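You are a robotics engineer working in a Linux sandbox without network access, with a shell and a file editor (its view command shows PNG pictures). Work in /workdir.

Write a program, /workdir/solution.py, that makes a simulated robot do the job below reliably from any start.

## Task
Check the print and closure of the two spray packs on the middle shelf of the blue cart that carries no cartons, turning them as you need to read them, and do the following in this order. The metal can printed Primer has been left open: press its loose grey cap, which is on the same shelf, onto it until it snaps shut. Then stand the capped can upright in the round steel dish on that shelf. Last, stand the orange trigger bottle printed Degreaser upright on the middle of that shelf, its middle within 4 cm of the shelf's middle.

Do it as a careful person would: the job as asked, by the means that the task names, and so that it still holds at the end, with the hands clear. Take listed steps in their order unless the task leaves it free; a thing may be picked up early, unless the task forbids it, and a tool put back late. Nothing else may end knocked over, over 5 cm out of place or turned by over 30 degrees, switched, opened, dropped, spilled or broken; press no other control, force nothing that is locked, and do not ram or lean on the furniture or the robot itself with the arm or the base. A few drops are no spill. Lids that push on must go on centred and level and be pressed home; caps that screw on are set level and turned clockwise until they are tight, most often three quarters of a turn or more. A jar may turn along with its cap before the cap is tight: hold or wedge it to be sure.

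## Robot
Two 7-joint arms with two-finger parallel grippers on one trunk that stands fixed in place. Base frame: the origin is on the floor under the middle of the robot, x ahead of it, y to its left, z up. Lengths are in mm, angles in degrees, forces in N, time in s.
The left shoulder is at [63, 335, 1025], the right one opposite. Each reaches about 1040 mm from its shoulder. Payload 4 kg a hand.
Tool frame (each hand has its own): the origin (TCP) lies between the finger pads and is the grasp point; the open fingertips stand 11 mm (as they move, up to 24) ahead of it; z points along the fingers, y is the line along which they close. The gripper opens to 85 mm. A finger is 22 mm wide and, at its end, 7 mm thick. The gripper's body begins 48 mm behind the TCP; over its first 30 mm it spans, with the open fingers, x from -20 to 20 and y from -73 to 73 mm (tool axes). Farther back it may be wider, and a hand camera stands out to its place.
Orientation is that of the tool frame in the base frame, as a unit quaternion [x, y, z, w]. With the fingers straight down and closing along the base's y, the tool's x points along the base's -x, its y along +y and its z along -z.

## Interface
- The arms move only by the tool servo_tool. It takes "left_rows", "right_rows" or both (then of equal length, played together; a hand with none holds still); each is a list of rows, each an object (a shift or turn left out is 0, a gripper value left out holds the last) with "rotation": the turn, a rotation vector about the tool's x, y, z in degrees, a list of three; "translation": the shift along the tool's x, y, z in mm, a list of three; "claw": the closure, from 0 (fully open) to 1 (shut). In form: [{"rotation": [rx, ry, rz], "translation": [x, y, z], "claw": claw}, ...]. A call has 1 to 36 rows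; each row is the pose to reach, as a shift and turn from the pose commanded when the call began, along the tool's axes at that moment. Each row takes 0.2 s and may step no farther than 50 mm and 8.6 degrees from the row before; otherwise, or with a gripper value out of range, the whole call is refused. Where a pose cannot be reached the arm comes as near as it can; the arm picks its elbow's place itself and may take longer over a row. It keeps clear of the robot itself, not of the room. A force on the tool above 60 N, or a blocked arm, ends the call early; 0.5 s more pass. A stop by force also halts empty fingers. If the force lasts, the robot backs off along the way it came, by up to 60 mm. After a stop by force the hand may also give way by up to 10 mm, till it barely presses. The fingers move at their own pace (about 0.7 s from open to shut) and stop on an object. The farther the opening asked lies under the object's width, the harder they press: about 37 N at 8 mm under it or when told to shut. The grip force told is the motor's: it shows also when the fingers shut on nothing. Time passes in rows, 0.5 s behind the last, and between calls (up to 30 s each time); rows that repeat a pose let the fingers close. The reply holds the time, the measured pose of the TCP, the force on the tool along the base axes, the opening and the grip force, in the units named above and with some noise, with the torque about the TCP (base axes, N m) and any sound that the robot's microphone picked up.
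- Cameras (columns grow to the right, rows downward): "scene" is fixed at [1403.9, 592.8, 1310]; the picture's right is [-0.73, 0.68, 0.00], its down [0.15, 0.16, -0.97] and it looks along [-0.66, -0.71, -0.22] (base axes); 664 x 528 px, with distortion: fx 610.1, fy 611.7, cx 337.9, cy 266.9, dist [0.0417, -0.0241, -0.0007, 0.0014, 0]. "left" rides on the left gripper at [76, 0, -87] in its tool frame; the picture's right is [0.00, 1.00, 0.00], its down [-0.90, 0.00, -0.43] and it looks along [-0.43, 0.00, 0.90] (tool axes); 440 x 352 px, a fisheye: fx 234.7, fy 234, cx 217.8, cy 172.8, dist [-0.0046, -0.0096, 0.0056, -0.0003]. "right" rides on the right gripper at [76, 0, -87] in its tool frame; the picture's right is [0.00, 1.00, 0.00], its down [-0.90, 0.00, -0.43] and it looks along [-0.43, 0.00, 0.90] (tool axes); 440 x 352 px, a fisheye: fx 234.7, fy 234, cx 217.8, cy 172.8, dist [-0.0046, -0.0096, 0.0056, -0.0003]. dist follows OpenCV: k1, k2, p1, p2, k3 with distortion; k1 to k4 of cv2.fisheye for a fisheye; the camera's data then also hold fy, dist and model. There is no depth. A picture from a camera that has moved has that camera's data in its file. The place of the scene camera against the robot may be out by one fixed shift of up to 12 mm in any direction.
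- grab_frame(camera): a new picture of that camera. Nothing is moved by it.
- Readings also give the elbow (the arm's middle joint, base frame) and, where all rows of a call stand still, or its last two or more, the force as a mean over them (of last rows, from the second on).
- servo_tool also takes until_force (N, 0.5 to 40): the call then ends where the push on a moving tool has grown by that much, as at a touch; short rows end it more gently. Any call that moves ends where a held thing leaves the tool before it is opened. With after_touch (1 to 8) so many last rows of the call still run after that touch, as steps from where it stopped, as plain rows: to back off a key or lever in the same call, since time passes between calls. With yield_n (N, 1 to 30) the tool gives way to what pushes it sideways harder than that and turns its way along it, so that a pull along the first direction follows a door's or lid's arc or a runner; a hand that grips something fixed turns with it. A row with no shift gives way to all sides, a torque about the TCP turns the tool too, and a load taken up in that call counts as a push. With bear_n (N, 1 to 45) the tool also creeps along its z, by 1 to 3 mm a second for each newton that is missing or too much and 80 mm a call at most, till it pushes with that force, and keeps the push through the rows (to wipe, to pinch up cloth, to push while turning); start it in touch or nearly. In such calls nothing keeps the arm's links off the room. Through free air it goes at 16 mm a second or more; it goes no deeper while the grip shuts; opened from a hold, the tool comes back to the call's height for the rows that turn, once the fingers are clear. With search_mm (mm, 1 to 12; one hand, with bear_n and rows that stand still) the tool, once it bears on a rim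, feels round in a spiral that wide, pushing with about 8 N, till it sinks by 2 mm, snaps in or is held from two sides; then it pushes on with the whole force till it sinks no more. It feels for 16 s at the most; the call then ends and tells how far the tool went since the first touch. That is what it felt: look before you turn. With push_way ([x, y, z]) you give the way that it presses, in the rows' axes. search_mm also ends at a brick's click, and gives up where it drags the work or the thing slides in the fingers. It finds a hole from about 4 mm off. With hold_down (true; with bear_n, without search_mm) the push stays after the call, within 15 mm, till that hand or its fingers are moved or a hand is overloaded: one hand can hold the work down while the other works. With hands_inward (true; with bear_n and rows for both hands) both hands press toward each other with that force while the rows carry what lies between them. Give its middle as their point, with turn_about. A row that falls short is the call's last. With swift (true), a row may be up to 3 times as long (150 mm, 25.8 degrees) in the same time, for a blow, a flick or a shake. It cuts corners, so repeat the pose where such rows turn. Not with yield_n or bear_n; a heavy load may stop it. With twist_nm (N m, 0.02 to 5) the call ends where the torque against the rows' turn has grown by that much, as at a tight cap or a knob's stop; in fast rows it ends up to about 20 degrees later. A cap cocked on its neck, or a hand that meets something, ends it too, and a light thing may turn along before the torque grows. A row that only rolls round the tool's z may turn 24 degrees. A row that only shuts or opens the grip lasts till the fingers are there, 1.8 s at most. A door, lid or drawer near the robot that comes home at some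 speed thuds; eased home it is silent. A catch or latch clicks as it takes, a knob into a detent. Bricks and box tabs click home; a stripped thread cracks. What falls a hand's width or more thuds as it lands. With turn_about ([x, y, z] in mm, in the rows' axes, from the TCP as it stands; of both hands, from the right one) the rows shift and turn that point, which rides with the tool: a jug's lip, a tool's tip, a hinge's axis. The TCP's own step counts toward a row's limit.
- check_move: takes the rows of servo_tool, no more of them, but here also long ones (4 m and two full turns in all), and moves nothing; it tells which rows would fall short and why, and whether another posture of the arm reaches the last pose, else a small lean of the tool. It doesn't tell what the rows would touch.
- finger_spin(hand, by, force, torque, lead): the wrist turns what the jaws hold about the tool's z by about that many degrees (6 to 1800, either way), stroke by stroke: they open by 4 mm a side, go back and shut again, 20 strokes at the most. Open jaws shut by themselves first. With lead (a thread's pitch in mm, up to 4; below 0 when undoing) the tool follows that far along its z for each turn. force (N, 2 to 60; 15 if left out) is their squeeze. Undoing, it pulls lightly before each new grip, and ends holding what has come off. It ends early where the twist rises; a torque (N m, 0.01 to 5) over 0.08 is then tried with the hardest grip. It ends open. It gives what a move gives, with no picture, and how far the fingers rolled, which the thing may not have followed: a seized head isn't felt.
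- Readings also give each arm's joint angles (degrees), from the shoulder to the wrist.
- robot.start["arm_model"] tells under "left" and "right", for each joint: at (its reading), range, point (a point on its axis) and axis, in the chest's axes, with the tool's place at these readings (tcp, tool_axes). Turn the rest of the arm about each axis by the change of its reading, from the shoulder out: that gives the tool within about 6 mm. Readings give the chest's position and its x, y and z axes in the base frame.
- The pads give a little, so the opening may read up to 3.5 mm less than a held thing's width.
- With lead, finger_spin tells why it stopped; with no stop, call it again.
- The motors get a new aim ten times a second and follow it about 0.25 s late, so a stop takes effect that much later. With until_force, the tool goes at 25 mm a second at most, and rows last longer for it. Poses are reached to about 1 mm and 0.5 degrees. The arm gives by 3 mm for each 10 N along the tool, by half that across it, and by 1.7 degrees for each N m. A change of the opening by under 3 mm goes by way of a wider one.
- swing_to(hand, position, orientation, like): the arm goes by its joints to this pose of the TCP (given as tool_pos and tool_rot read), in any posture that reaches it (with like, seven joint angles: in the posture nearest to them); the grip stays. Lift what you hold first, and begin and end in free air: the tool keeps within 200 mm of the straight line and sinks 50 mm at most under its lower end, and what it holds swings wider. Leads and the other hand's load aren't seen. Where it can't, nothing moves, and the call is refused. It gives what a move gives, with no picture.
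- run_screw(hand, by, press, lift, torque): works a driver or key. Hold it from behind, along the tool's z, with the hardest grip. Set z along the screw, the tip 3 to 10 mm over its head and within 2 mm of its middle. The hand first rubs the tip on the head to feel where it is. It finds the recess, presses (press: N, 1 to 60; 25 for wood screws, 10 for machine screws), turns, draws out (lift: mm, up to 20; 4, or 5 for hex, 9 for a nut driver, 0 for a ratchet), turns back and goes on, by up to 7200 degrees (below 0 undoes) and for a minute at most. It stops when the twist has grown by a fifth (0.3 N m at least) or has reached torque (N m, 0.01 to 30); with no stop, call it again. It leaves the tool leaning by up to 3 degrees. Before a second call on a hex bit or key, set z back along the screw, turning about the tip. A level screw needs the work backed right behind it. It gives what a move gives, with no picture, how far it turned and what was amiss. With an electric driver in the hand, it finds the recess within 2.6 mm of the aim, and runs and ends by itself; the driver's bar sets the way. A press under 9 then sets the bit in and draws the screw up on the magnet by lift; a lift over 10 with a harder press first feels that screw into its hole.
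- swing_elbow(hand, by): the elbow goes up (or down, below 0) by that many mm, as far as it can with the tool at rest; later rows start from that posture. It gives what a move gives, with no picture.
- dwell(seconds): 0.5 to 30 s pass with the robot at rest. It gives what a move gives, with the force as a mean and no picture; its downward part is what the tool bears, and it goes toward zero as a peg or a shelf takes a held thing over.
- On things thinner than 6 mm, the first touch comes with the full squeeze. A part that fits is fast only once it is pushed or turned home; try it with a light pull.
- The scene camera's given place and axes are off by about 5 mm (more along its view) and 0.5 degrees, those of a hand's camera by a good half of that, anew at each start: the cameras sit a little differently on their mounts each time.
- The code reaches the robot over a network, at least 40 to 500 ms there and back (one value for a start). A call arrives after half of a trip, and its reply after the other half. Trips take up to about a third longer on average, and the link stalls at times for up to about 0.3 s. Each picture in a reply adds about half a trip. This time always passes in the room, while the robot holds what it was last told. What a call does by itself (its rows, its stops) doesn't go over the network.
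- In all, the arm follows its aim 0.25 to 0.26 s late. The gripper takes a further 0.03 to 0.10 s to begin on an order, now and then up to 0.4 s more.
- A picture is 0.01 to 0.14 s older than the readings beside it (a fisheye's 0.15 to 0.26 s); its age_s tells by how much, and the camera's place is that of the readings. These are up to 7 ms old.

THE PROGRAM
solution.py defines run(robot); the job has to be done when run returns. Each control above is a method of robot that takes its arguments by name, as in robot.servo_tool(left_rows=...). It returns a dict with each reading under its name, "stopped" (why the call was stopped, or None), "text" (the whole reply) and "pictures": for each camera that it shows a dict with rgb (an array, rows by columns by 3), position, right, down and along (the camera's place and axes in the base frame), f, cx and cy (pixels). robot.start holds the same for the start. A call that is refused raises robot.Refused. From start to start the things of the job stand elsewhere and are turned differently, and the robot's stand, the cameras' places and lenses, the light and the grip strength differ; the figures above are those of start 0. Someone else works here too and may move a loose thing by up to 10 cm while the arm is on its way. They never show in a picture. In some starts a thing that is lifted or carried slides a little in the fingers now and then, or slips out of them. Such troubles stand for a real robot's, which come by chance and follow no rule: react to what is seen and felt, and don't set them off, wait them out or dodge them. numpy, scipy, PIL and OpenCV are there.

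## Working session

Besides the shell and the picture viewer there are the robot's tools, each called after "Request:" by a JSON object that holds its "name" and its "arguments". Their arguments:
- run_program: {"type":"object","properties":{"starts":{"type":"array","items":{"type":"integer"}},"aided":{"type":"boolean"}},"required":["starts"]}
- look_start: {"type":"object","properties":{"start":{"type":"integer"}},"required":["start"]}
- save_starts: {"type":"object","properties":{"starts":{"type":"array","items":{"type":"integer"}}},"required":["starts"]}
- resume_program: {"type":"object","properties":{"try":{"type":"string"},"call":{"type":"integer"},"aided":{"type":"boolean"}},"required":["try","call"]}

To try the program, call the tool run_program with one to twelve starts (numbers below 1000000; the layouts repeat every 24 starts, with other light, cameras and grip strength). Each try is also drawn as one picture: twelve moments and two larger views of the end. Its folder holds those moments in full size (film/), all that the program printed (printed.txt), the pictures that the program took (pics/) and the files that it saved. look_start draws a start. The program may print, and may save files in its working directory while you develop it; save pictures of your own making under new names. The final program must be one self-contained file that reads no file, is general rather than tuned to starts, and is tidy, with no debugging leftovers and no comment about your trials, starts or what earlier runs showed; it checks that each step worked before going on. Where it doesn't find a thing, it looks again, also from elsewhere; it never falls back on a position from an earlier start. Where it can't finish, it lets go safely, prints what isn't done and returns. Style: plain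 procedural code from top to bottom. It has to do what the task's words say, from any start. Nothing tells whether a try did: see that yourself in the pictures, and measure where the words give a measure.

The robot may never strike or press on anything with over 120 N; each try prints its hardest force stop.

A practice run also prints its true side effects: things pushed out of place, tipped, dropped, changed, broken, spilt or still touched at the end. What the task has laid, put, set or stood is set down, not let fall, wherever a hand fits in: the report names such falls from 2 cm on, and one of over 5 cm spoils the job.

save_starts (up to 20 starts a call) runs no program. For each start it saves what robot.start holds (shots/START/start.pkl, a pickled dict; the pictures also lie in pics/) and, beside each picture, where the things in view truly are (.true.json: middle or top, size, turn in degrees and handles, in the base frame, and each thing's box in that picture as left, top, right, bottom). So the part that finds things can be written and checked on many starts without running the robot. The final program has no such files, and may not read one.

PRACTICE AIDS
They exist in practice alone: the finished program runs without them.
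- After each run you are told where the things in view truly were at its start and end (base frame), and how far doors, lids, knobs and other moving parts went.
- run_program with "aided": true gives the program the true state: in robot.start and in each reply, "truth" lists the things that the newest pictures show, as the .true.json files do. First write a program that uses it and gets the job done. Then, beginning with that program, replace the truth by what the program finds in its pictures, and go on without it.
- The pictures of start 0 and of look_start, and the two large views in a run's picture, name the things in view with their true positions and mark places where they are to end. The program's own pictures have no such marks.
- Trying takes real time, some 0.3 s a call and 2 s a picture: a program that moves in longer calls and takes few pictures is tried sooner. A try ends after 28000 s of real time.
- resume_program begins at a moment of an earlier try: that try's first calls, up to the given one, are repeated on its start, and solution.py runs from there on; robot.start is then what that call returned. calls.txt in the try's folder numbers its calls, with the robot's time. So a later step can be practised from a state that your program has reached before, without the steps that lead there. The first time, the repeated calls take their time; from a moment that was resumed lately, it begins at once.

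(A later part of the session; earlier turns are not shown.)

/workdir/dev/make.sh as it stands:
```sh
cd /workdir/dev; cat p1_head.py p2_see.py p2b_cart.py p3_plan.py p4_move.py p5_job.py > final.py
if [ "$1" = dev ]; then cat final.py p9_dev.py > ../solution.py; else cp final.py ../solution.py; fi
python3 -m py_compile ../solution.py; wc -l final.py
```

```bash
cd /workdir; cat dev/p1_head.py dev/p2_see.py dev/p2b_cart.py
```

```text
"""Cap the primer can, stand it in the steel dish and centre the degreaser bottle on the shelf.

Lengths are in mm and angles in degrees. A place is (x, y, z, yaw) of a thing's foot, in the base
frame. The cart's own frame has its origin under the shelf's middle and x pointing into the cart.
"""
import itertools
from collections import namedtuple
from types import SimpleNamespace

import cv2
import numpy as np
from scipy.spatial.transform import Rotation

SHELF_Z = 885.0
DISH_FLOOR = 14.0
CAP_SEAT = 147.0
ANY, GREY, ORANGE, BLUE = range(4)

Grip = namedtuple("Grip", "height pitch opening width lift")
CAP_FROM_ABOVE = Grip(height=40, pitch=24, opening=85, width=65, lift=18)
CAP_LEVEL = Grip(height=36, pitch=3, opening=85, width=65, lift=20)
CAN_GRIP = Grip(height=95, pitch=5, opening=85, width=64, lift=68)
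NECK_GRIP = Grip(height=150, pitch=4, opening=42, width=29, lift=22)
STAND_OFF = 85
SEEN = 0.44
SEEN_CLOSE = 0.27


class Trouble(Exception):
    """A step did not go as planned."""

# ---------------------------------------------------------------- pictures

def turn_z(yaw):
    """Rotation matrices about the vertical."""
    angle = np.radians(yaw)
    cos, sin, zero = np.cos(angle), np.sin(angle), np.zeros_like(angle)
    return np.stack([cos, -sin, zero, sin, cos, zero, zero, zero, zero + 1], -1).reshape(np.shape(yaw) + (3, 3))


def grid(*ranges):
    return np.array(list(itertools.product(*ranges)), float)


def placed(points, places):
    """Points of a thing in the base frame, for one place or for many."""
    return points @ turn_z(-places[..., 3]) + places[..., None, :3]


def make_view(picture, shift=0.0):
    image = cv2.GaussianBlur(picture["rgb"].astype(np.float32), (0, 0), 0.7)
    free = np.zeros(image.shape[:2], np.float32)
    free[3:-3, 3:-3] = 1
    axes = np.array([picture["right"], picture["down"], picture["along"]], float)
    return dict(picture, image=image, free=free, axes=axes, eye=np.array(picture["position"]) + shift)


def project(view, points):
    local = (points - view["eye"]) @ view["axes"].T
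    across = np.hypot(local[..., 0], local[..., 1]) + 1e-9
    angle = np.arctan2(across, local[..., 2])
    k = view["dist"]
    if view["model"] == "fisheye":
        radius = np.minimum(angle, 1.5)
        radius = radius * np.polyval([k[3], k[2], k[1], k[0], 1], radius ** 2)
    else:
        radius = np.tan(np.minimum(angle, 0.85))
        radius = radius * np.polyval([k[4], k[1], k[0], 1], radius ** 2)
    return local[..., :2] * (radius / across)[..., None] * [view["f"], view["fy"]] + [view["cx"], view["cy"]]


def sample(image, pixels):
    return cv2.remap(image, pixels.astype(np.float32), None, cv2.INTER_LINEAR)


def ramp(value, low, high):
    return np.clip((value - low) / (high - low), 0, 1)


def tones(colour):
    """How much each colour counts as ANY, GREY, ORANGE and BLUE."""
    red, green, blue = np.moveaxis(colour, -1, 0)
    light = colour.max(-1)
    grey = ramp((light - colour.min(-1)) / (light + 15), 0.45, 0.3) * ramp(light, 30, 70)
    orange = ramp((red - blue) / (red + 20), 0.3, 0.55) * ramp((red - green) / (red + 20), 0.1, 0.22)
    return np.ones_like(grey), grey, orange, ramp((blue - red) / (blue + 80), 0.2, 0.4)


def edge_match(view, ends, tone, reach):
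    """How clearly the picture shows edges (places x edges x 2 ends x 3) that have the tone on their right."""
    pixels = project(view, ends)
    middle, along = pixels.mean(2), pixels[:, :, 1] - pixels[:, :, 0]
    width = 1.0 + reach * view["f"] / np.linalg.norm(ends[:, :, 0] - view["eye"], axis=-1)
    along *= (width / (np.linalg.norm(along, axis=-1) + 1e-9))[..., None]
    inward = along[..., ::-1] * [-1, 1]
    inner = sample(view["image"], middle + inward)
    across = np.linalg.norm(inner - sample(view["image"], middle - inward), axis=-1)
    lengthwise = np.linalg.norm(inner - sample(view["image"], middle + inward + 2 * along), axis=-1)
    match = np.choose(tone, tones(inner)) * across / (across + lengthwise + 25)
    seen = sample(view["free"], middle)
    return (match * seen).sum(1) / (0.75 * seen.sum(1) + 0.25 * len(tone))


def refine(match, guess, scales, steps):
    """Climb match(candidates, step) on ever finer grids; a scale of 0 holds that coordinate."""
    offsets = grid(*[np.arange(-2, 3) * scale if scale else [0] for scale in scales])
    offsets = offsets[np.argsort(np.abs(offsets).sum(1))]
    for step in steps:
        for _ in range(3):
            scores = match(guess + offsets * step, step)
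            guess = guess + offsets[scores.argmax()] * step
            if scores.argmax() == 0:
                break
    return guess, scores.max()


# ---------------------------------------------------------------- outlines of the things

def edges(tone, corners, count):
    """Cut a clockwise line through the corners into edges; a row is (end, end, tone)."""
    corners = np.array(corners, float)
    length = np.r_[0, np.cumsum(np.linalg.norm(np.diff(corners, axis=0), axis=1))]
    cuts = np.linspace(0, length[-1], count + 1)
    points = np.stack([np.interp(cuts, length, column) for column in corners.T], 1)
    return [(a, b, tone) for a, b in zip(points[:-1], points[1:])]


def sides(tone, rings, count):
    """Both flanks of a stack of rings, each (offset, height, half length, half width)."""
    return (edges(tone, [ring + (-90,) for ring in rings], count)
            + edges(tone, [ring + (90,) for ring in rings[::-1]], count))


def arc(tone, ring, start, end, count):
    """Part of a ring: 0 faces the camera, -90 is its left flank and -180 its far side."""
    return edges(tone, [ring + (start,), ring + (end,)], count)


def outline(*parts):
    rows = sum(parts, [])
    return np.array([row[:2] for row in rows]), np.array([row[2] for row in rows])


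def disc(height, radius):
    return 0, height, radius, radius


CAN_BODY = sides(ANY, [disc(5, 31.5), disc(143, 31.7)], 20) + arc(ANY, disc(0.5, 32.5), 70, -70, 10)
OUTLINES = {
    "cap": outline(sides(GREY, [disc(2, 31), disc(44, 31)], 8), arc(GREY, disc(51, 30.8), -80, -280, 28),
                   arc(GREY, disc(0.5, 31), 70, -70, 14)),
    "open can": outline(CAN_BODY, arc(ORANGE, disc(144.8, 31.7), -70, 70, 24),
                        sides(GREY, [disc(150, 30.2), disc(161, 23)], 4),
                        sides(GREY, [disc(168, 6.3), disc(177, 6.3)], 3), arc(GREY, disc(178, 6.3), -120, -240, 3)),
    "capped can": outline(CAN_BODY, arc(ORANGE, disc(CAP_SEAT, 32.8), -70, 70, 24),
                          sides(GREY, [disc(149, 32.1), disc(191, 31.2)], 10), arc(GREY, disc(198.2, 29), -100, -260, 16)),
    "dish": outline(arc(GREY, disc(42.4, 74.5), 180, -180, 64)),
    "bottle": outline(
        sides(ORANGE, [(0, 6, 40.3, 25.5), (0, 62, 40.5, 25.5), (0, 98, 33, 22.5), disc(138.5, 12.5), disc(160, 12.5)], 26),
        arc(ORANGE, (0, 2, 38, 24), 70, -70, 10),
        sides(ORANGE, [disc(165, 15.3), disc(184, 15.3)], 4), arc(ORANGE, disc(164, 15.3), 60, -60, 5),
        sides(ORANGE, [(41.8, 157, 2.5, 4), (43.5, 173, 3.5, 4), (37.3, 197, 4, 4)], 7),
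        arc(ORANGE, (51, 221, 7, 7), -120, -240, 3), arc(ORANGE, (51, 207, 7, 7), 60, -60, 3),
        arc(GREY, (12, 222, 34, 10), -120, -240, 6)),
}


def outline_match(view, name, places, reach):
    """How well the thing's outline fits the picture at each of the places."""
    ends, tone = OUTLINES[name]
    offset, height, length, width, around = np.moveaxis(ends, -1, 0)
    eye = ((view["eye"] - places[:, None, :3]) @ turn_z(places[:, 3]))[:, None]
    around = np.radians(around)
    around = np.where((eye[..., 2] < height) & (np.cos(around) < 0), np.pi - around, around)
    distance = np.hypot(eye[..., 0] - offset, eye[..., 1])
    normal = (np.arctan2(eye[..., 1], eye[..., 0] - offset) + around
              - np.arcsin(np.minimum(width / distance, 1)) * np.sin(around))
    cos, sin = length * np.cos(normal), width * np.sin(normal)
    size = np.hypot(cos, sin)
    points = np.stack([offset + length * cos / size, width * sin / size, height + 0 * size], -1)
    points = placed(points.reshape(len(places), -1, 3), places)
    return edge_match(view, points.reshape(len(places), -1, 2, 3), tone, reach)


def thing_match(view, name, places, reach):
    shapes = ("open can", "capped can") if name == "can" else (name,)
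    return np.max([outline_match(view, shape, places, reach) for shape in shapes], axis=0)


def fit_thing(view, name, guess, scales=(1, 1, 0), steps=(5, 2.5, 1.2, 0.6, 0.3)):
    """The place near the guess where the thing's outline fits best, and how well."""
    return refine(lambda places, step: thing_match(view, name, places, step),
                  guess, (*scales, 3 if name == "bottle" else 0), steps)


PAD_EDGES = outline(*[edges(GREY, [(11, a, -26), (11, a, 11.5), (11, b, 11.5), (11, b, -26), (11, a, -26)], 40)
                      for a, b in ((-49.8, -44.5), (44.5, 49.8))])


def camera_shift(view, position, axes):
    """How far the hand camera sits from its stated place (tool axes), told by the open fingers' pads."""
    ends, tone = PAD_EDGES

    def match(shifts, step):
        return edge_match(view, (ends - shifts[:, None, None]) @ axes.T + position, tone, step)

    guesses = grid(*[np.arange(-8, 9, 1.0)] * 3)
    return refine(match, guesses[match(guesses, 0.8).argmax()], (1, 1, 1), (0.5, 0.25))


def hand_boxes(opening):
    """The hand in tool axes, as (low corner, high corner); the first five are in its camera's view."""
    half, ahead = opening / 2, 13 * (1 - (opening / 85) ** 2)
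    jaw = np.array([[(-11, half, ahead - 26), (11, half + 9, ahead + 11)],
                    [(-18, half - 6, -50), (18, half + 31, ahead - 28)]])
    span = 56 + opening / 5
    rest = np.array([[(-20, -span, -80), (20, span, -48)], [(-54, -42, -118), (42, 42, -80)],
                     [(42, -22, -112), (97, 22, -84)], [(0, -46, -160), (68, 46, -136)],
                     [(-40, -40, -330), (40, 40, -118)]])
    return np.concatenate([jaw, np.sort(jaw * [1, -1, 1], 1), rest])


def box_points(box, spacing):
    """Points along the edges of a box."""
    points = grid(*[np.linspace(low, high, int((high - low) / spacing) + 2) for low, high in box.T])
    return points[((points == box[0]) | (points == box[1])).sum(1) >= 2]


def cover(view, points):
    """Leave out of the view what lies behind a convex body."""
    cv2.fillConvexPoly(view["free"], cv2.convexHull(project(view, points).round().astype(np.int32)), 0)


# ---------------------------------------------------------------- the carts

def cart_beams():
    levels = ((205, 240), (520, 555), (861, 895), (1204, 1238))
    posts = [[(x - 21, y - 23, 200), (x + 21, y + 23, 1238)] for x, y in grid((-241, 241), (-246, 246))]
    ends = [[(x - 19, -223, low), (x + 19, 223, high)] for x in (-241, 241) for low, high in levels]
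    flanks = [[(-220, y - 16, low), (220, y + 16, high)] for y in (-253, 253) for low, high in levels]
    return np.array(posts + ends + flanks, float)


BEAMS = cart_beams()
CART_BOXES = np.concatenate([BEAMS[BEAMS[:, 1, 2] > 800], [[(-222, -237, 861), (222, 237, SHELF_Z)],
                                                          [(-222, -237, 1216), (222, 237, 1238)]]])
RAIL_EDGES = outline(*[edges(BLUE, line, 24) for line in (
    [(-223, 210, 895), (-223, -210, 895)], [(-257, -210, 862), (-257, 210, 862)],
    [(-190, -240, 885), (200, -240, 885)], [(200, -267.5, 895), (-150, -267.5, 895)],
    [(200, 248, 885), (-190, 248, 885)], [(-150, 269.5, 895), (200, 269.5, 895)],
    [(230, -200, 885), (230, 200, 885)])])


def find_carts(views):
    """Places of the blue carts, from how much of a cart's frame falls on blue in the pictures."""
    maps = [(tones(view["image"])[BLUE] - 0.45) * view["free"] for view in views]
    cores = [np.linspace(*(beam + np.outer((1, -1), np.minimum((beam[1] - beam[0]) / 2, 22))), 7)[1:-1] for beam in BEAMS]
    skins = [box_points(beam + [[3], [-3]], 80) for beam in BEAMS]

    def match(places, parts):
        points = placed(np.concatenate(parts), places)
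        return sum(sample(blue, project(view, points)).mean(1) for view, blue in zip(views, maps))

    places = grid(np.arange(620, 1260, 20), np.arange(-1000, 900, 20), [0], np.arange(-42, 43, 6))
    scores = np.concatenate([match(part, cores) for part in np.array_split(places, 40)])
    carts = []
    while scores.max() > 0.1 and len(carts) < 2:
        cart, _ = refine(lambda near, _: match(near, skins), places[scores.argmax()], (1, 1, 0, 0.25), (10, 5, 2.5))
        carts.append(cart)
        scores[np.linalg.norm(places[:, :2] - cart[:2], axis=1) < 500] = 0
    return carts


def carton_share(views, cart):
    """The share of the cart's lower shelf that shows cardboard instead of the black mat."""
    points = placed(grid(np.linspace(-190, 0, 12), np.linspace(-170, 170, 20), [548]), cart)[None]
    card = shown = 0
    for view in views:
        pixels = project(view, points)
        colour, seen = sample(view["image"], pixels), sample(view["free"], pixels)
        seen *= 1 - tones(colour)[BLUE]
        card += (seen * (colour[..., 0] > 1.15 * colour[..., 2] + 10)).sum()
        shown += seen.sum()
    return (card + 5) / (shown + 10)


def fit_cart(view, cart):
    """The cart's place to a few mm, from the blue rails around the mat."""
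    ends, tone = RAIL_EDGES

    def match(places, step):
        return edge_match(view, placed(ends.reshape(-1, 3), places).reshape(len(places), -1, 2, 3), tone, step)

    return refine(match, cart, (1, 1, 0, 0.25), (10, 5, 2.5, 1.2, 0.6))
```

```bash
cd /workdir; cat dev/p3_plan.py dev/p4_move.py
```

```text
# ---------------------------------------------------------------- room and reach
# A spot is (x, y, z, yaw, pitch) of the TCP, with the camera up and the fingers closing sideways.

BODIES = {  # upright cylinders: offset along the thing, radius, bottom, top
    "cap": [(0, 33, 0, 51)],
    "can": [(0, 33, 0, 198)],
    "dish": [(0, 75, 0, 42)],
    "bottle": [(-15, 26, 0, 100), (15, 26, 0, 100), (0, 28, 100, 120), (0, 19, 120, 135), (0, 14, 135, 190),
               (-26, 15, 180, 220), (0, 15, 190, 225), (25, 15, 195, 225), (46, 12, 200, 225), (42, 5, 155, 200)],
}
SIDE = {"left": 1, "right": -1}
UPPER_ARM, FOREARM, HAND = 420.8, 314.4, 309.5


def body_points(cylinders):
    angles = np.radians(np.arange(0, 360, 22.5))
    return np.array([(offset + radius * np.cos(angle), radius * np.sin(angle), height)
                     for offset, radius, bottom, top in cylinders
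                     for height in np.linspace(bottom, top, int((top - bottom) / 40) + 2) for angle in angles])


def spot_axes(spots):
    return Rotation.from_euler("ZY", spots[..., 3:], degrees=True).as_matrix() @ [[0, 0, 1], [0, -1, 0], [1, 0, 0]]


def backed(spot, distance):
    """The spot drawn back along the fingers."""
    return spot - distance * np.r_[spot_axes(spot)[:, 2], 0, 0]


def raised(spot, height):
    return spot + [0, 0, height, 0, 0]


def between(corners, step, turn):
    """Spots along straight lines through the corners, without the first."""
    lines = []
    for start, end in zip(corners[:-1], corners[1:]):
        count = max(np.linalg.norm((end - start)[:3]) / step, np.linalg.norm((end - start)[3:]) / turn)
        lines.append(np.linspace(start, end, int(count) + 2)[1:])
    return np.concatenate(lines)


def unit(vectors):
    return vectors / np.linalg.norm(vectors, axis=-1, keepdims=True)


def arm_links(hand, spots):
    """The wrist's distance from the shoulder, and the directions of upper arm and forearm with the elbow up."""
    wrist = spots[:, :3] - HAND * spot_axes(spots)[:, :, 2] - [60, 335 * SIDE[hand], 1025]
    span = np.linalg.norm(wrist, axis=1, keepdims=True)
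    ahead = wrist / span
    up = unit([0, 0, 1] - ahead * ahead[:, 2:])
    outward = 0.94 * up + 0.34 * SIDE[hand] * np.cross(up, ahead)
    cos = np.clip((UPPER_ARM ** 2 + span ** 2 - FOREARM ** 2) / (2 * UPPER_ARM * span), -1, 1)
    upper = unit(cos * ahead + np.sqrt(1 - cos ** 2) * outward)
    return span[:, 0], upper, unit(wrist - UPPER_ARM * upper)


def joint_angles(hand, spot):
    """A posture for the spot from which the whole shelf can be reached without turning the wrist over."""
    _, (upper,), (fore,) = arm_links(hand, spot[None])
    shoulder = np.arctan(upper[1] / upper[0]), np.sign(upper[0]) * np.arccos(upper[2])
    frame = Rotation.from_euler("ZY", shoulder)
    fore = frame.inv().apply(fore)
    elbow = np.arctan2(fore[1], fore[0]), np.arccos(fore[2])
    frame = frame * Rotation.from_euler("ZY", elbow)
    roll, bend, twist = (frame.inv() * Rotation.from_matrix(spot_axes(spot) * [-1, -1, 1])).as_euler("ZYZ")
    wrist = roll % (2 * np.pi) - np.pi, -bend, twist % (2 * np.pi) - np.pi
    side = SIDE[hand]
    return np.degrees(np.r_[shoulder, elbow, wrist]) * [-side, 1, side, 1, side, 1, side]


def reach_gaps(hand, spots):
    """How far the arm stays from full stretch, from full fold and from its wrist's limit."""
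    span, _, fore = arm_links(hand, spots)
    bend = np.degrees(np.arccos(np.clip((fore * spot_axes(spots)[:, :, 2]).sum(1), -1, 1)))
    return np.array([730 - span.max(), (span.min() - 260) / 2, 116 - bend.max()])


def room_gaps(points, carts, things):
    """The least distance from the points to each part of the carts and of the things."""
    gaps = []
    for cart in carts:
        local = (points - cart[:3]) @ turn_z(cart[3])
        for low, high in CART_BOXES:
            outside = np.maximum(low - local, local - high)
            gaps.append((np.linalg.norm(np.maximum(outside, 0), axis=1) + np.minimum(outside.max(1), 0)).min())
    for cylinders, place in things:
        local = (points - place[:3]) @ turn_z(place[3])
        for offset, radius, bottom, top in cylinders:
            sideways = np.hypot(local[:, 0] - offset, local[:, 1]) - radius
            gaps.append(np.maximum(sideways, np.maximum(bottom - local[:, 2], local[:, 2] - top)).min())
    return np.array(gaps)


def swept(points, spots):
    """Points that ride with the tool, at each of the spots."""
    return (points @ np.swapaxes(spot_axes(spots), 1, 2) + spots[:, None, :3]).reshape(-1, 3)


def hand_points(opening):
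    return np.concatenate([box_points(box, 16) for box in hand_boxes(opening)])


# ---------------------------------------------------------------- moving

def note(job, reply):
    job.readings.update(reply)
    return reply


def reading(job, name):
    return job.readings[job.hand + "_" + name]


def tool_pose(job):
    return np.array(reading(job, "tool_pos"), float), Rotation.from_quat(reading(job, "tool_rot")).as_matrix()


def as_spot(pose):
    position, axes = pose
    return np.r_[position, np.degrees(np.arctan2(axes[1, 2], axes[0, 2])), -np.degrees(np.arcsin(axes[2, 2]))]


def servo(job, rows, **options):
    return note(job, job.robot.servo_tool(**{job.hand + "_rows": rows}, **options))


def glide(job, corners, step=20, **options):
    """Move in straight lines through the corners; tells why the move ended early, if it did."""
    spots = between([as_spot(job.aim), *corners, corners[-1]], step, 5)
    for part in np.array_split(spots, len(spots) // 36 + 1):
        position, axes = job.aim
        turns = Rotation.from_matrix(axes.T @ spot_axes(part)).as_rotvec(degrees=True)
        rows = [{"translation": shift.tolist(), "rotation": turn.tolist()}
                for shift, turn in zip((part[:, :3] - position) @ axes, turns)]
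        stopped = servo(job, rows, **options)["stopped"]
        job.aim = part[-1, :3], spot_axes(part[-1])
        if stopped or np.linalg.norm(tool_pose(job)[0] - job.aim[0]) > 16:
            job.aim = tool_pose(job)
            return stopped or "out of reach"
    return None


def move(job, corners, step=20, **options):
    stopped = glide(job, corners, step, **options)
    if stopped:
        raise Trouble("a move ended early: " + stopped)


def settle(job, spot, slack=1.2):
    """Take out what the arm's give has left between the TCP and the spot."""
    for _ in range(3):
        if np.linalg.norm((as_spot(tool_pose(job)) - spot) * [1, 1, 1, 1, 1]) < slack:
            return
        job.aim = tool_pose(job)
        move(job, [spot])


def set_opening(job, opening):
    if abs(reading(job, "opening") - opening) > 3:
        servo(job, [{"claw": 1 - opening / 85}] * 2)


def swing(job, spot):
    orientation = Rotation.from_matrix(spot_axes(spot)).as_quat()
    reply = note(job, job.robot.swing_to(hand=job.hand, position=spot[:3].tolist(), orientation=orientation.tolist(),
                                         like=joint_angles(job.hand, spot).tolist()))
    job.aim = tool_pose(job)
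    if reply["stopped"]:
        raise Trouble("a swing ended early: " + reply["stopped"])


def rest_spot(hand, bearing):
    """The arm folded up above the carts' height, pointing that way."""
    return np.r_[turn_z(bearing) @ [410, 0, 1340] + [60, 335 * SIDE[hand], 0], bearing, -5]


def cart_spot(job, x, y, z, yaw, pitch):
    return np.r_[placed(np.array([[x, y, z]], float), job.carts[0])[0], job.carts[0][3] + yaw, pitch]


def look_spots(job):
    return [cart_spot(job, -330, y, 1045, yaw, 25) for y, yaw in ((0, 0), (120, -15), (-120, 15))]


def facing_cart(job):
    x, y = look_spots(job)[0][:2] - [60, 335 * SIDE[job.hand]]
    return rest_spot(job.hand, np.degrees(np.arctan2(y, x)))


def use_hand(job, hand):
    """Put the working arm aside and bring this one in front of the shelf."""
    if hand == job.hand:
        return
    if job.at_cart:
        travel(job, look_spots(job)[0])
    job.at_cart = False
    swing(job, facing_cart(job))
    swing(job, rest_spot(job.hand, 60 * SIDE[job.hand]))
    job.hand = hand
    swing(job, facing_cart(job))
    swing(job, look_spots(job)[0])
    job.at_cart = True


# ---------------------------------------------------------------- planning

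def gap_cost(gaps):
    """0 with ample room everywhere, infinite with none somewhere."""
    return np.inf if gaps.min() < 0 else (np.maximum(24 - gaps, 0) ** 3).sum() / 24


def obstacles(job, skip):
    return [(BODIES[name], place) for name, place in job.things.items() if name not in skip]


def crowding(job, hand, spots, points, skip=()):
    """The cost of taking points that ride with the tool through the spots."""
    return gap_cost(np.r_[reach_gaps(hand, spots), room_gaps(swept(points, spots), job.carts, obstacles(job, skip))])


def grip_spot(place, yaw, grip, hold=None):
    """Where the TCP is when it holds a thing that stands at the place."""
    hold = [3, 0, -grip.height] if hold is None else hold[:3]
    return np.r_[place[:3] - turn_z(yaw) @ hold, yaw, grip.pitch]


def held_place(job):
    spot = as_spot(tool_pose(job))
    return np.r_[spot[:3] + turn_z(spot[3]) @ job.hold[:3], spot[3] + job.hold[3]]


def approach_cost(job, hand, spot, grip, skip=()):
    return crowding(job, hand, np.linspace(backed(spot, STAND_OFF), spot, 5), hand_points(grip.opening), skip)


def stance(job, hand, name, places, grips, skip=()):
    """The roomiest way (cost, place, yaw) for a hand to hold the thing at one of the places, the first preferred."""
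    ways = []
    for place in places:
        lifted = placed(body_points(BODIES[name]), place + [0, 0, grips[0].lift, 0])
        own = gap_cost(room_gaps(lifted, job.carts, obstacles(job, (name, *skip)))) + 3 * apart(place, places[0])
        for turn in range(-48, 49, 6):
            yaw = job.carts[0][3] + turn
            cost = own + turn ** 2 / 30
            for grip in grips:
                if cost < min([way[0] for way in ways], default=np.inf):
                    cost += approach_cost(job, hand, grip_spot(place, yaw, grip), grip, skip)
            ways.append((cost, place, yaw))
    return min(ways, key=lambda way: way[0])


def travel(job, goal, step=22):
    """Go to the goal around everything known, drawing the hand back first where that gives more room."""
    points = hand_points(reading(job, "opening"))
    if job.held:
        position, axes = tool_pose(job)
        points = np.r_[points, (placed(body_points(BODIES[job.held]), held_place(job)) - position) @ axes]
    start = as_spot(job.aim)
    best, route = np.inf, None
    for out, back in itertools.product((0, 50, 110, 190), repeat=2):
        if out + back < best:
            corners = [spot - np.r_[turn_z(spot[3])[:, 0] * distance, 0, 0]
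                       for spot, distance in ((start, out), (goal, back)) if distance] + [goal]
            cost = crowding(job, job.hand, between([start, *corners], 18, 5), points, [job.held]) + out + back
            if cost < best:
                best, route = cost, corners
    if route is None:
        raise Trouble("there is no free way")
    move(job, route, step)
```

```bash
cd /workdir; cat dev/p5_job.py dev/p9_dev.py
```

```text
# ---------------------------------------------------------------- looking

def hand_view(job, picture):
    """A hand camera's picture, with the camera's place corrected and the gripper left out."""
    position, axes = tool_pose(job)
    if job.hand not in job.shifts:
        job.shifts[job.hand] = camera_shift(make_view(picture), position, axes)[0]
    view = make_view(picture, axes @ job.shifts[job.hand])
    for box in hand_boxes(reading(job, "opening"))[:5]:
        cover(view, np.minimum(box_points(box, 20), [12, np.inf, np.inf]) @ axes.T + position)
    return view


def take_view(job):
    if job.held:
        job.things[job.held] = held_place(job)
    return hand_view(job, job.robot.grab_frame(camera=job.hand)["pictures"][job.hand])


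def without(job, view, names):
    """The view with these things left out."""
    view = dict(view, free=view["free"].copy())
    for name in names:
        for cylinder in BODIES[name]:
            cover(view, placed(body_points([cylinder]), job.things[name]))
    return view


def apart(a, b):
    return np.linalg.norm(a[..., :2] - b[:2], axis=-1)


def fit_near(job, view, name, place):
    """Fit a standing thing near the place, leaving out what stands in front of it."""
    nearer = [other for other, at in job.things.items()
              if other not in (name, "dish") and apart(at, view["eye"]) < apart(place, view["eye"]) + 20]
    return fit_thing(without(job, view, nearer), name, place)


def search(job, view, name):
    """The best fit of a standing thing anywhere on the shelf where the other things leave room for it."""
    others = [other for other in job.things if other != name]
    feet = placed(grid(np.arange(-190, 195, 10), np.arange(-205, 210, 10), [SHELF_Z]), job.carts[0])
    for other in others:
        distance = apart(feet, job.things[other])
        in_dish = (distance < 20) & ("dish" in (name, other))
        feet[in_dish & (other == "dish"), 2] += DISH_FLOOR
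        feet = feet[in_dish | (distance > BODIES[name][0][1] + BODIES[other][0][1] - 10)]
    rest = without(job, view, others)
    places = [np.c_[feet, np.full(len(feet), yaw)] for yaw in (range(0, 360, 60) if name == "bottle" else [0])]
    scores = np.concatenate([thing_match(rest, name, part, 5) for part in places])
    places = np.concatenate(places)
    fits = []
    for _ in range(4):
        guess = places[scores.argmax()]
        fits.append(fit_thing(rest, name, guess, steps=(5, 2.5, 1.2)))
        scores[np.linalg.norm((places - guess) * [1, 1, 0, 0.2], axis=1) < 25] = 0
    return fit_near(job, view, name, max(fits, key=lambda fit: fit[1])[0])


def find(job, view, name):
    """Note where the thing stands, where it was or else anywhere on the shelf; tells whether it was seen."""
    place, score = fit_near(job, view, name, job.things[name]) if name in job.things else (None, 0)
    if score < SEEN or apart(place, job.things[name]) > 12:
        place, score = search(job, view, name)
    if score >= SEEN:
        job.things[name] = place
    return score >= SEEN


def look(job, wanted=None):
    """Bring the places of the standing things up to date."""
    view = take_view(job)
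    seen = [name for name in list(job.things) if name != job.held and find(job, view, name)]
    if wanted and wanted not in seen:
        raise Trouble(f"the {wanted} is not where it was")


def survey(job):
    """Find the cart and everything on its shelf, from more than one side if need be."""
    missing = ["can", "bottle", "dish", "cap"]
    for index, spot in enumerate(look_spots(job)):
        if index and crowding(job, job.hand, spot[None], hand_points(85)) == np.inf:
            continue
        travel(job, spot)
        set_opening(job, 85)
        view = take_view(job)
        cart, score = fit_cart(view, job.carts[0])
        if index == 0 and score >= SEEN:
            job.carts[0] = cart
        for name in list(missing):
            if name in missing and find(job, view, name):
                missing.remove(name)
                if name == "can":
                    opened, capped = (outline_match(view, shape, job.things["can"][None], 0.5)[0]
                                      for shape in ("open can", "capped can"))
                    job.capped = capped > opened
                    if job.capped and "cap" in missing:
                        missing.remove("cap")
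                        job.things.pop("cap", None)
        if not missing:
            return
    raise Trouble("not found standing on the shelf: " + ", ".join(missing))


# ---------------------------------------------------------------- picking up and putting down

def is_holding(job):
    return abs(reading(job, "opening") - job.grip.width) < 8


def check_hold(job):
    """Measure how the thing sits in the fingers, since it may have slid."""
    if not is_holding(job):
        raise Trouble(f"the {job.held} has slipped out")
    view = take_view(job)
    places = held_place(job) + np.outer(np.arange(-46, 8, 2), [0, 0, 1, 0])
    guess = places[thing_match(view, job.held, places, 1.5).argmax()]
    place, score = fit_thing(view, job.held, guess, (0, 0, 1) if job.held == "cap" else (1, 1, 1), (1.2, 0.6, 0.3))
    if score < SEEN_CLOSE:
        raise Trouble(f"the {job.held} does not sit right in the fingers")
    take_hold(job, place)


def take_hold(job, place):
    spot = as_spot(tool_pose(job))
    job.hold = np.r_[(place[:3] - spot[:3]) @ turn_z(spot[3]) * [1, 0, 1], place[3] - spot[3]]


def close_in(job, name, grip, place_of, onward=None):
    """Bring the fingers around the thing and shut them, with the hand that also suits what comes after."""
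    for _ in range(4):
        ways = {hand: stance(job, hand, name, [place_of(job)], [grip]) for hand in SIDE}
        costs = {hand: ways[hand][0] + (stance(job, hand, name, *onward)[0] if onward else 0) + 300 * (hand != job.hand)
                 for hand in SIDE}
        hand = min(costs, key=costs.get)
        if costs[hand] == np.inf:
            raise Trouble(f"there is no room to handle the {name}")
        _, place, yaw = ways[hand]
        use_hand(job, hand)
        travel(job, backed(grip_spot(place, yaw, grip), STAND_OFF))
        look(job, name)
        spot = grip_spot(place_of(job), yaw, grip)
        if apart(place_of(job), place) < 12 and approach_cost(job, hand, spot, grip) < np.inf:
            break
    else:
        raise Trouble(f"the {name} does not stay in place")
    job.grip = grip
    set_opening(job, grip.opening)
    for distance in (42, 0):
        move(job, [backed(spot, distance)], 5, until_force=4)
        settle(job, backed(spot, distance), 1.5)
        place, score = fit_near(job, take_view(job), name, job.things[name])
        if score < SEEN_CLOSE or apart(place, job.things[name]) > 7:
            raise Trouble(f"the {name} is not where it was")
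        job.things[name] = place
        spot = grip_spot(place_of(job), yaw, grip)
    servo(job, [{"claw": 1.0}] * 2)
    if not is_holding(job):
        raise Trouble(f"the fingers missed the {name}")


def lift(job):
    """Raise the held thing to its carrying height, making up for any slide."""
    for _ in range(4):
        short = SHELF_Z + job.grip.lift - held_place(job)[2]
        if short < 4:
            return
        spot = raised(as_spot(job.aim), short)
        if crowding(job, job.hand, spot[None], hand_points(job.grip.width), [job.held]) == np.inf:
            break
        move(job, [spot], 9)
        check_hold(job)
    raise Trouble(f"the {job.held} does not come up")


def pick_up(job, name, grip, *onward):
    close_in(job, name, grip, lambda job: job.things[name], onward)
    job.held, job.origin = name, job.things[name]
    take_hold(job, job.origin)
    lift(job)


def let_go(job):
    """Open the fingers and draw them straight back."""
    set_opening(job, job.grip.opening)
    job.aim = tool_pose(job)
    spot = as_spot(job.aim)
    if job.held == "bottle":
        spot[2] = SHELF_Z + job.grip.height
        glide(job, [spot], 5, until_force=4)
        settle(job, spot, 2)
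    job.held = job.grip = None
    move(job, [backed(spot, STAND_OFF)], 10)


def put_down(job, places, grips):
    """Carry the held thing to one of the places, lower it until it stands and let go."""
    cost, place, yaw = stance(job, job.hand, job.held, places, grips, [job.held])
    if cost == np.inf:
        raise Trouble(f"there is no room to put the {job.held} down")
    over = grip_spot(place, yaw, job.grip, job.hold)
    over[2] = job.aim[0][2]
    travel(job, over, 14)
    check_hold(job)
    spot = grip_spot(place, yaw, job.grip, job.hold)
    settle(job, np.r_[spot[:2], tool_pose(job)[0][2], spot[3:]], 2.5)
    touched = glide(job, [raised(spot, -10)], 2.5, until_force=2.5)
    check_hold(job)
    if not touched or abs(held_place(job)[2] - place[2]) > 5:
        raise Trouble(f"the {job.held} did not come to stand where it should")
    job.things[job.held] = np.r_[held_place(job)[:2], place[2], held_place(job)[3]]
    let_go(job)


def recover(job):
    """After trouble: put back what is held, or at least lower it until it rests, and free the hand."""
    if job.held and is_holding(job):
        try:
            lift(job)
            put_down(job, [job.origin], [job.grip])
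        except Trouble:
            if job.held and is_holding(job):
                glide(job, [raised(as_spot(job.aim), SHELF_Z - 10 - held_place(job)[2])], 3, until_force=2.5)
    if job.grip:
        let_go(job)


# ---------------------------------------------------------------- the job

def front_places(job):
    """Places along the shelf's front rail, where a level hand can get down to the cap; the nearest first."""
    feet = placed(grid([-184], np.arange(-160, 161, 20), [SHELF_Z]), job.carts[0])
    return [np.r_[foot, 0] for foot in feet[np.argsort(apart(feet, job.things["cap"]))]]


def cap_seat(job):
    return job.things["can"] + [0, 0, CAP_SEAT, 0]


def dish_floor(job):
    return job.things["dish"] + [0, 0, DISH_FLOOR, 0]


def shelf_middle(job):
    """The shelf's middle, and places close around it in case something stands in the way."""
    feet = [(0, 0, SHELF_Z)] + [turn_z(angle) @ [18, 0, SHELF_Z] for angle in range(0, 360, 45)]
    return [np.r_[foot, job.things["bottle"][3]] for foot in placed(np.array(feet), job.carts[0])]


def press_home(job):
    """Press the gripped cap down until it snaps, ease off and let go."""
    down = (tool_pose(job)[1].T @ [0, 0, -1]).tolist()
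    for force in (20, 28):
        job.snapped = "snap" in str(servo(job, [{}] * 10, bear_n=force, push_way=down).get("heard"))
        if job.snapped:
            break
    servo(job, [{}] * 10, bear_n=1, push_way=down)
    job.things.pop("cap", None)
    let_go(job)
    if not job.snapped:
        raise Trouble("the cap did not snap")


def cap_the_can(job):
    """There is no headroom to press the cap on with a tilted hand, so it is first brought to the front."""
    if min(stance(job, hand, "cap", [job.things["cap"]], [CAP_LEVEL])[0] for hand in SIDE) > 2500:
        pick_up(job, "cap", CAP_FROM_ABOVE, front_places(job), [CAP_LEVEL, CAP_FROM_ABOVE], ["cap"])
        put_down(job, front_places(job), [CAP_LEVEL, CAP_FROM_ABOVE])
    pick_up(job, "cap", CAP_LEVEL, [cap_seat(job)], [CAP_LEVEL], ["cap", "can"])
    for _ in range(4):
        cost, seat, yaw = stance(job, job.hand, "cap", [cap_seat(job)], [CAP_LEVEL], ["cap", "can"])
        if cost == np.inf:
            raise Trouble("there is no room to bring the cap over the can")
        before = raised(backed(grip_spot(seat, yaw, CAP_LEVEL, job.hold), STAND_OFF), -88)
        travel(job, before, 14)
        check_hold(job)
        look(job, "can")
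        if apart(cap_seat(job), seat) < 12:
            break
    else:
        raise Trouble("the can does not stay in place")
    if job.hold[2] < -CAP_LEVEL.height - 7:
        raise Trouble("the cap has slid down in the fingers")
    seated = grip_spot(cap_seat(job), yaw, CAP_LEVEL, job.hold)
    above = np.r_[raised(seated, 34)[:4], -8]
    way = [before, np.r_[before[:2], above[2:]], above]
    if crowding(job, job.hand, between(way, 18, 5), hand_points(CAP_LEVEL.width), ["cap", "can"]) == np.inf:
        raise Trouble("there is no headroom over the can")
    move(job, way[1:2], 16)
    settle(job, way[1], 2)
    move(job, [above, raised(seated, 12)], 5, until_force=3)
    settle(job, raised(seated, 12))
    touched = glide(job, [raised(seated, -8)], 2, until_force=3)
    check_hold(job)
    if not touched or abs(held_place(job)[2] - cap_seat(job)[2]) > 5:
        move(job, way[::-1], 10)
        raise Trouble("the cap did not come to lie on the can's rim")
    press_home(job)


def press_loose_cap(job):
    close_in(job, "can", CAP_LEVEL, cap_seat)
    press_home(job)


def stand_can_in_dish(job):
    pick_up(job, "can", CAN_GRIP, [dish_floor(job)], [CAN_GRIP], ["can"])
    look(job)
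    put_down(job, [dish_floor(job)], [CAN_GRIP])


def centre_bottle(job):
    pick_up(job, "bottle", NECK_GRIP, shelf_middle(job), [NECK_GRIP], ["bottle"])
    look(job)
    put_down(job, shelf_middle(job), [NECK_GRIP])


def steps_left(job):
    """What the last survey shows is still to be done, in order."""
    things = job.things
    steps = []
    if not (job.capped and job.snapped):
        steps.append(("press the cap onto the can", press_loose_cap if job.capped else cap_the_can))
    if "can" not in things or "dish" not in things or apart(things["can"], things["dish"]) > 20:
        steps.append(("stand the can in the dish", stand_can_in_dish))
    if "bottle" not in things or apart(things["bottle"], job.carts[0]) > 28:
        steps.append(("stand the bottle on the middle of the shelf", centre_bottle))
    return steps


def face_the_cart(job):
    """Find the cart that carries no cartons and bring the better placed hand in front of it."""
    pictures = job.robot.start["pictures"]
    views = [make_view(pictures["scene"])]
    for job.hand in SIDE:
        views.append(hand_view(job, pictures[job.hand]))
    job.carts = sorted(find_carts(views), key=lambda cart: carton_share(views, cart))
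    if not job.carts or carton_share(views, job.carts[0]) > 0.2:
        raise Trouble("there is no blue cart without cartons in view")
    middle = cart_spot(job, 0, 50, 1036, 0, 4)[None]
    job.hand, worker = sorted(SIDE, key=lambda hand: reach_gaps(hand, middle)[0])
    use_hand(job, worker)


def run(robot):
    job = SimpleNamespace(robot=robot, readings=dict(robot.start), shifts={}, carts=[], things={}, hand=None, aim=None,
                          at_cart=False, grip=None, held=None, hold=None, origin=None, capped=False, snapped=False)
    face_the_cart(job)
    for _ in range(12):
        try:
            survey(job)
            steps = steps_left(job)
            if not steps:
                print("Done: the can is capped and stands in the dish, the bottle stands on the middle of the shelf.")
                return
            print("Next:", steps[0][0])
            steps[0][1](job)
        except (Trouble, robot.Refused) as trouble:
            print("Trouble:", trouble)
            recover(job)
    print("Not done:", "; ".join(words for words, _ in steps_left(job)))


# ================= DEV HARNESS
import pickle, time, traceback, sys
np.set_printoptions(suppress=True, linewidth=250, precision=1)
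_LOG = open('log.txt', 'w'); _SHOTS = []; _J = []; _T = {}
def _log(*a): print(*a, file=_LOG, flush=True)
def _cf(p):
    j = _J[0]
    if not j.carts: return np.array(p)
    c = _T.get('cart', j.carts[0]); q = np.array(p, float); q[:3] = (q[:3] - c[:3]) @ turn_z(c[3])
    if len(q) == 5: q[3] -= c[3]
    return q
def _truth(r):
    T = {t['name']: t for t in r.get('truth', [])}; out = {}
    f = lambda t: np.array([*t['centre'][:2], t['foot_top_z'][0], 0., t.get('tilt', 0)])
    if 'left blue cart middle shelf' in T: _T['cart'] = np.array([*T['left blue cart middle shelf']['top'][:2], 0, -10.])
    for n, k in (('cap', 'lid'), ('can', 'spray can'), ('dish', 'steel parts dish'), ('bottle', 'degreaser bottle')):
        if k in T: out[n] = f(T[k])
    if 'bottle' in out:
        b = out['bottle']; b[3] = T['degreaser bottle']['yaw'] + 180; b[:2] -= 8.3 * turn_z(b[3])[:2, 0]
    for n, p in out.items():
        if n not in _T or np.abs(p - _T[n])[[0, 1, 2, 4]].max() > 2.5 and n != (_J and _J[0].held):
            _log('      TRUE', n, _cf(p[:3]) if _J else p[:3], 'yaw', p[3], 'tilt', p[4])
        _T[n] = p
    _T['now'] = out
class _Robot:
    def __init__(s, r): s.r = r; s.start = r.start; s.Refused = r.Refused; _truth(r.start); s.n = 0
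    def __getattr__(s, name):
        def call(**kw):
            r = getattr(s.r, name)(**kw); s.n += 1; j = _J[0]
            if name == 'grab_frame':
                _truth(r); _SHOTS.append(dict(pictures=r['pictures'], truth=r.get('truth'), pose=tool_pose(j), opening=reading(j, 'opening'), shift=j.shifts.get(j.hand), held=j.held, things=dict(j.things), carts=list(j.carts), by=sys._getframe(2).f_code.co_name, call=s.n))
                _log('   pic', len(_SHOTS) - 1, 'call', s.n)
            else:
                h = j.hand; pose = np.array(r[h + '_tool_pos']), Rotation.from_quat(r[h + '_tool_rot']).as_matrix()
                who = [f.name for f in traceback.extract_stack()[:-1] if f.name not in ('servo', 'glide', 'move', 'run', 'call', 'wrapped', '_run')][-2:]
                _log(s.n, 't%.0f' % r['clock'], h[0], '/'.join(who), _cf(as_spot(pose)), 'F', np.array(r[h + '_force']), 'o', r[h + '_opening'], r[h + '_grip_force'], 'q', np.round(r[h + '_joint angles']).astype(int), (r['stopped'] or '')[:150],
                     {k: v for k, v in r.items() if not k.startswith(('left_', 'right_', 'chest', 'clock', 'text', 'stopped', 'truth', 'pictures')) and 'joints allow' not in k} or '')
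                _truth(r)
            return r
        return call
def _wrap(name, after):
    fn = globals()[name]
    def wrapped(*a, **k):
        t = time.process_time(); out = fn(*a, **k); after(out, time.process_time() - t, *a, **k); return out
    globals()[name] = wrapped
def _err(name, place):
    t = _T.get('now', {}).get(name)
    return '' if t is None else 'err %s' % np.r_[(place[:3] - t[:3]) @ turn_z(-10.), (place[3] - t[3] + 180) % 360 - 180 if name == 'bottle' else 0]
_wrap('fit_near', lambda o, t, job, view, name, place: _log('      fit', name, _cf(o[0]), '%.2f' % o[1], _err(name, o[0])))
_wrap('search', lambda o, t, job, view, name: _log('      ^search %.1fs' % t))
_wrap('stance', lambda o, t, job, hand, name, *a: _log('      stance', hand, name, '%.0f' % o[0], _cf(o[1]), 'yaw %.0f' % (o[2] - job.carts[0][3]), '%.1fs' % t))
_wrap('fit_cart', lambda o, t, *a: _log('      cart', o[0], '%.2f' % o[1]))
_wrap('take_hold', lambda o, t, job, place: _log('      hold', job.hold, _err(job.held, held_place(job))))
_wrap('fit_thing', lambda o, t, view, name, guess, scales=(1, 1, 0), steps=(): _log('      inhand %.2f' % o[1]) if scales[2] else None)
_wrap('face_the_cart', lambda *a: None)
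_ftc = face_the_cart
def face_the_cart(job): _J.append(job); _ftc(job)
_print = print
def print(*a, **k):
    if 'file' not in k: _print('>>>', *a, file=_LOG)
    _print(*a, **k)
_run = run
def run(robot):
    try: _run(_Robot(robot))
    except Exception: _log(traceback.format_exc()); _print(traceback.format_exc()[-600:])
    finally: pickle.dump(_SHOTS, open('shots.pkl', 'wb'))
```

```bash
cd /workdir; sh dev/make.sh dev; ls runs | tail -5
```

```text
932 final.py
010_start4
010_start5
010_start7
010_start8
010_start9
```

Request:
{"name": "run_program", "arguments": {"starts": [0,16], "aided": true}}

```text
start 0: the program ran to its end; ended at 159 s after 83 calls; force stops 0; side effects: none; picture: runs/011_start0/film.png
truly, at the start (base frame, mm): spray can middle [736.0, -17.0, 974.0], turned -90.0 degrees; dish top [764.0, -154.0, 899.0], turned -90.0 degrees; degreaser bottle middle [919.0, 108.0, 997.0], turned -90.0 degrees; left blue cart middle shelf top [884.0, -42.0, 885.0], turned -100.0 degrees
truly, at the end (base frame, mm): spray can middle [763.0, -156.0, 988.0], turned -91.0 degrees; dish top [764.0, -154.0, 899.0], turned -90.0 degrees; degreaser bottle middle [888.0, -35.0, 997.0], turned -102.0 degrees; left blue cart middle shelf top [884.0, -42.0, 885.0], turned -100.0 degrees; lid middle [763.0, -156.0, 1072.0], turned -91.0 degrees; steel parts dish middle [764.0, -154.0, 906.0], turned -90.0 degrees; degreaser bottle trigger middle [894.0, -5.0, 1065.0], turned to -0.0 degrees (shut 0.0, open 20.0); left blue cart middle [884.0, -42.0, 702.0], turned -100.0 degrees
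truly, parts that move: degreaser bottle trigger turns from 0 (shut) to 20 (open) degrees: -0 at the start, -0 to -0 on the way, -0 at the end
Next: press the cap onto the can
Next: stand the can in the dish
Next: stand the bottle on the middle of the shelf
Done: the can is capped and stands in the dish, the bottle stands on the middle of the shelf.

start 16: the program ran to its end; ended at 150 s after 83 calls; force stops 0; side effects: none; picture: runs/011_start16/film.png
truly, at the start (base frame, mm): spray can middle [777.0, 33.0, 974.0], turned -90.0 degrees; dish top [805.0, -104.0, 899.0], turned -90.0 degrees; degreaser bottle middle [960.0, 158.0, 997.0], turned -90.0 degrees; left blue cart middle shelf top [925.0, 8.0, 885.0], turned -100.0 degrees
truly, at the end (base frame, mm): spray can middle [804.0, -100.0, 988.0], turned -94.0 degrees; dish top [805.0, -104.0, 899.0], turned -90.0 degrees; degreaser bottle middle [929.0, 16.0, 997.0], turned -102.0 degrees; left blue cart middle shelf top [925.0, 8.0, 885.0], turned -100.0 degrees; lid middle [804.0, -100.0, 1072.0], turned -94.0 degrees; steel parts dish middle [805.0, -104.0, 906.0], turned -90.0 degrees; degreaser bottle trigger middle [935.0, 46.0, 1065.0], turned to -0.0 degrees (shut 0.0, open 20.0); left blue cart middle [925.0, 8.0, 702.0], turned -100.0 degrees
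truly, parts that move: degreaser bottle trigger turns from 0 (shut) to 20 (open) degrees: -0 at the start, -0 to -0 on the way, -0 at the end
Next: press the cap onto the can
Next: stand the can in the dish
Next: stand the bottle on the middle of the shelf
Done: the can is capped and stands in the dish, the bottle stands on the middle of the shelf.
```

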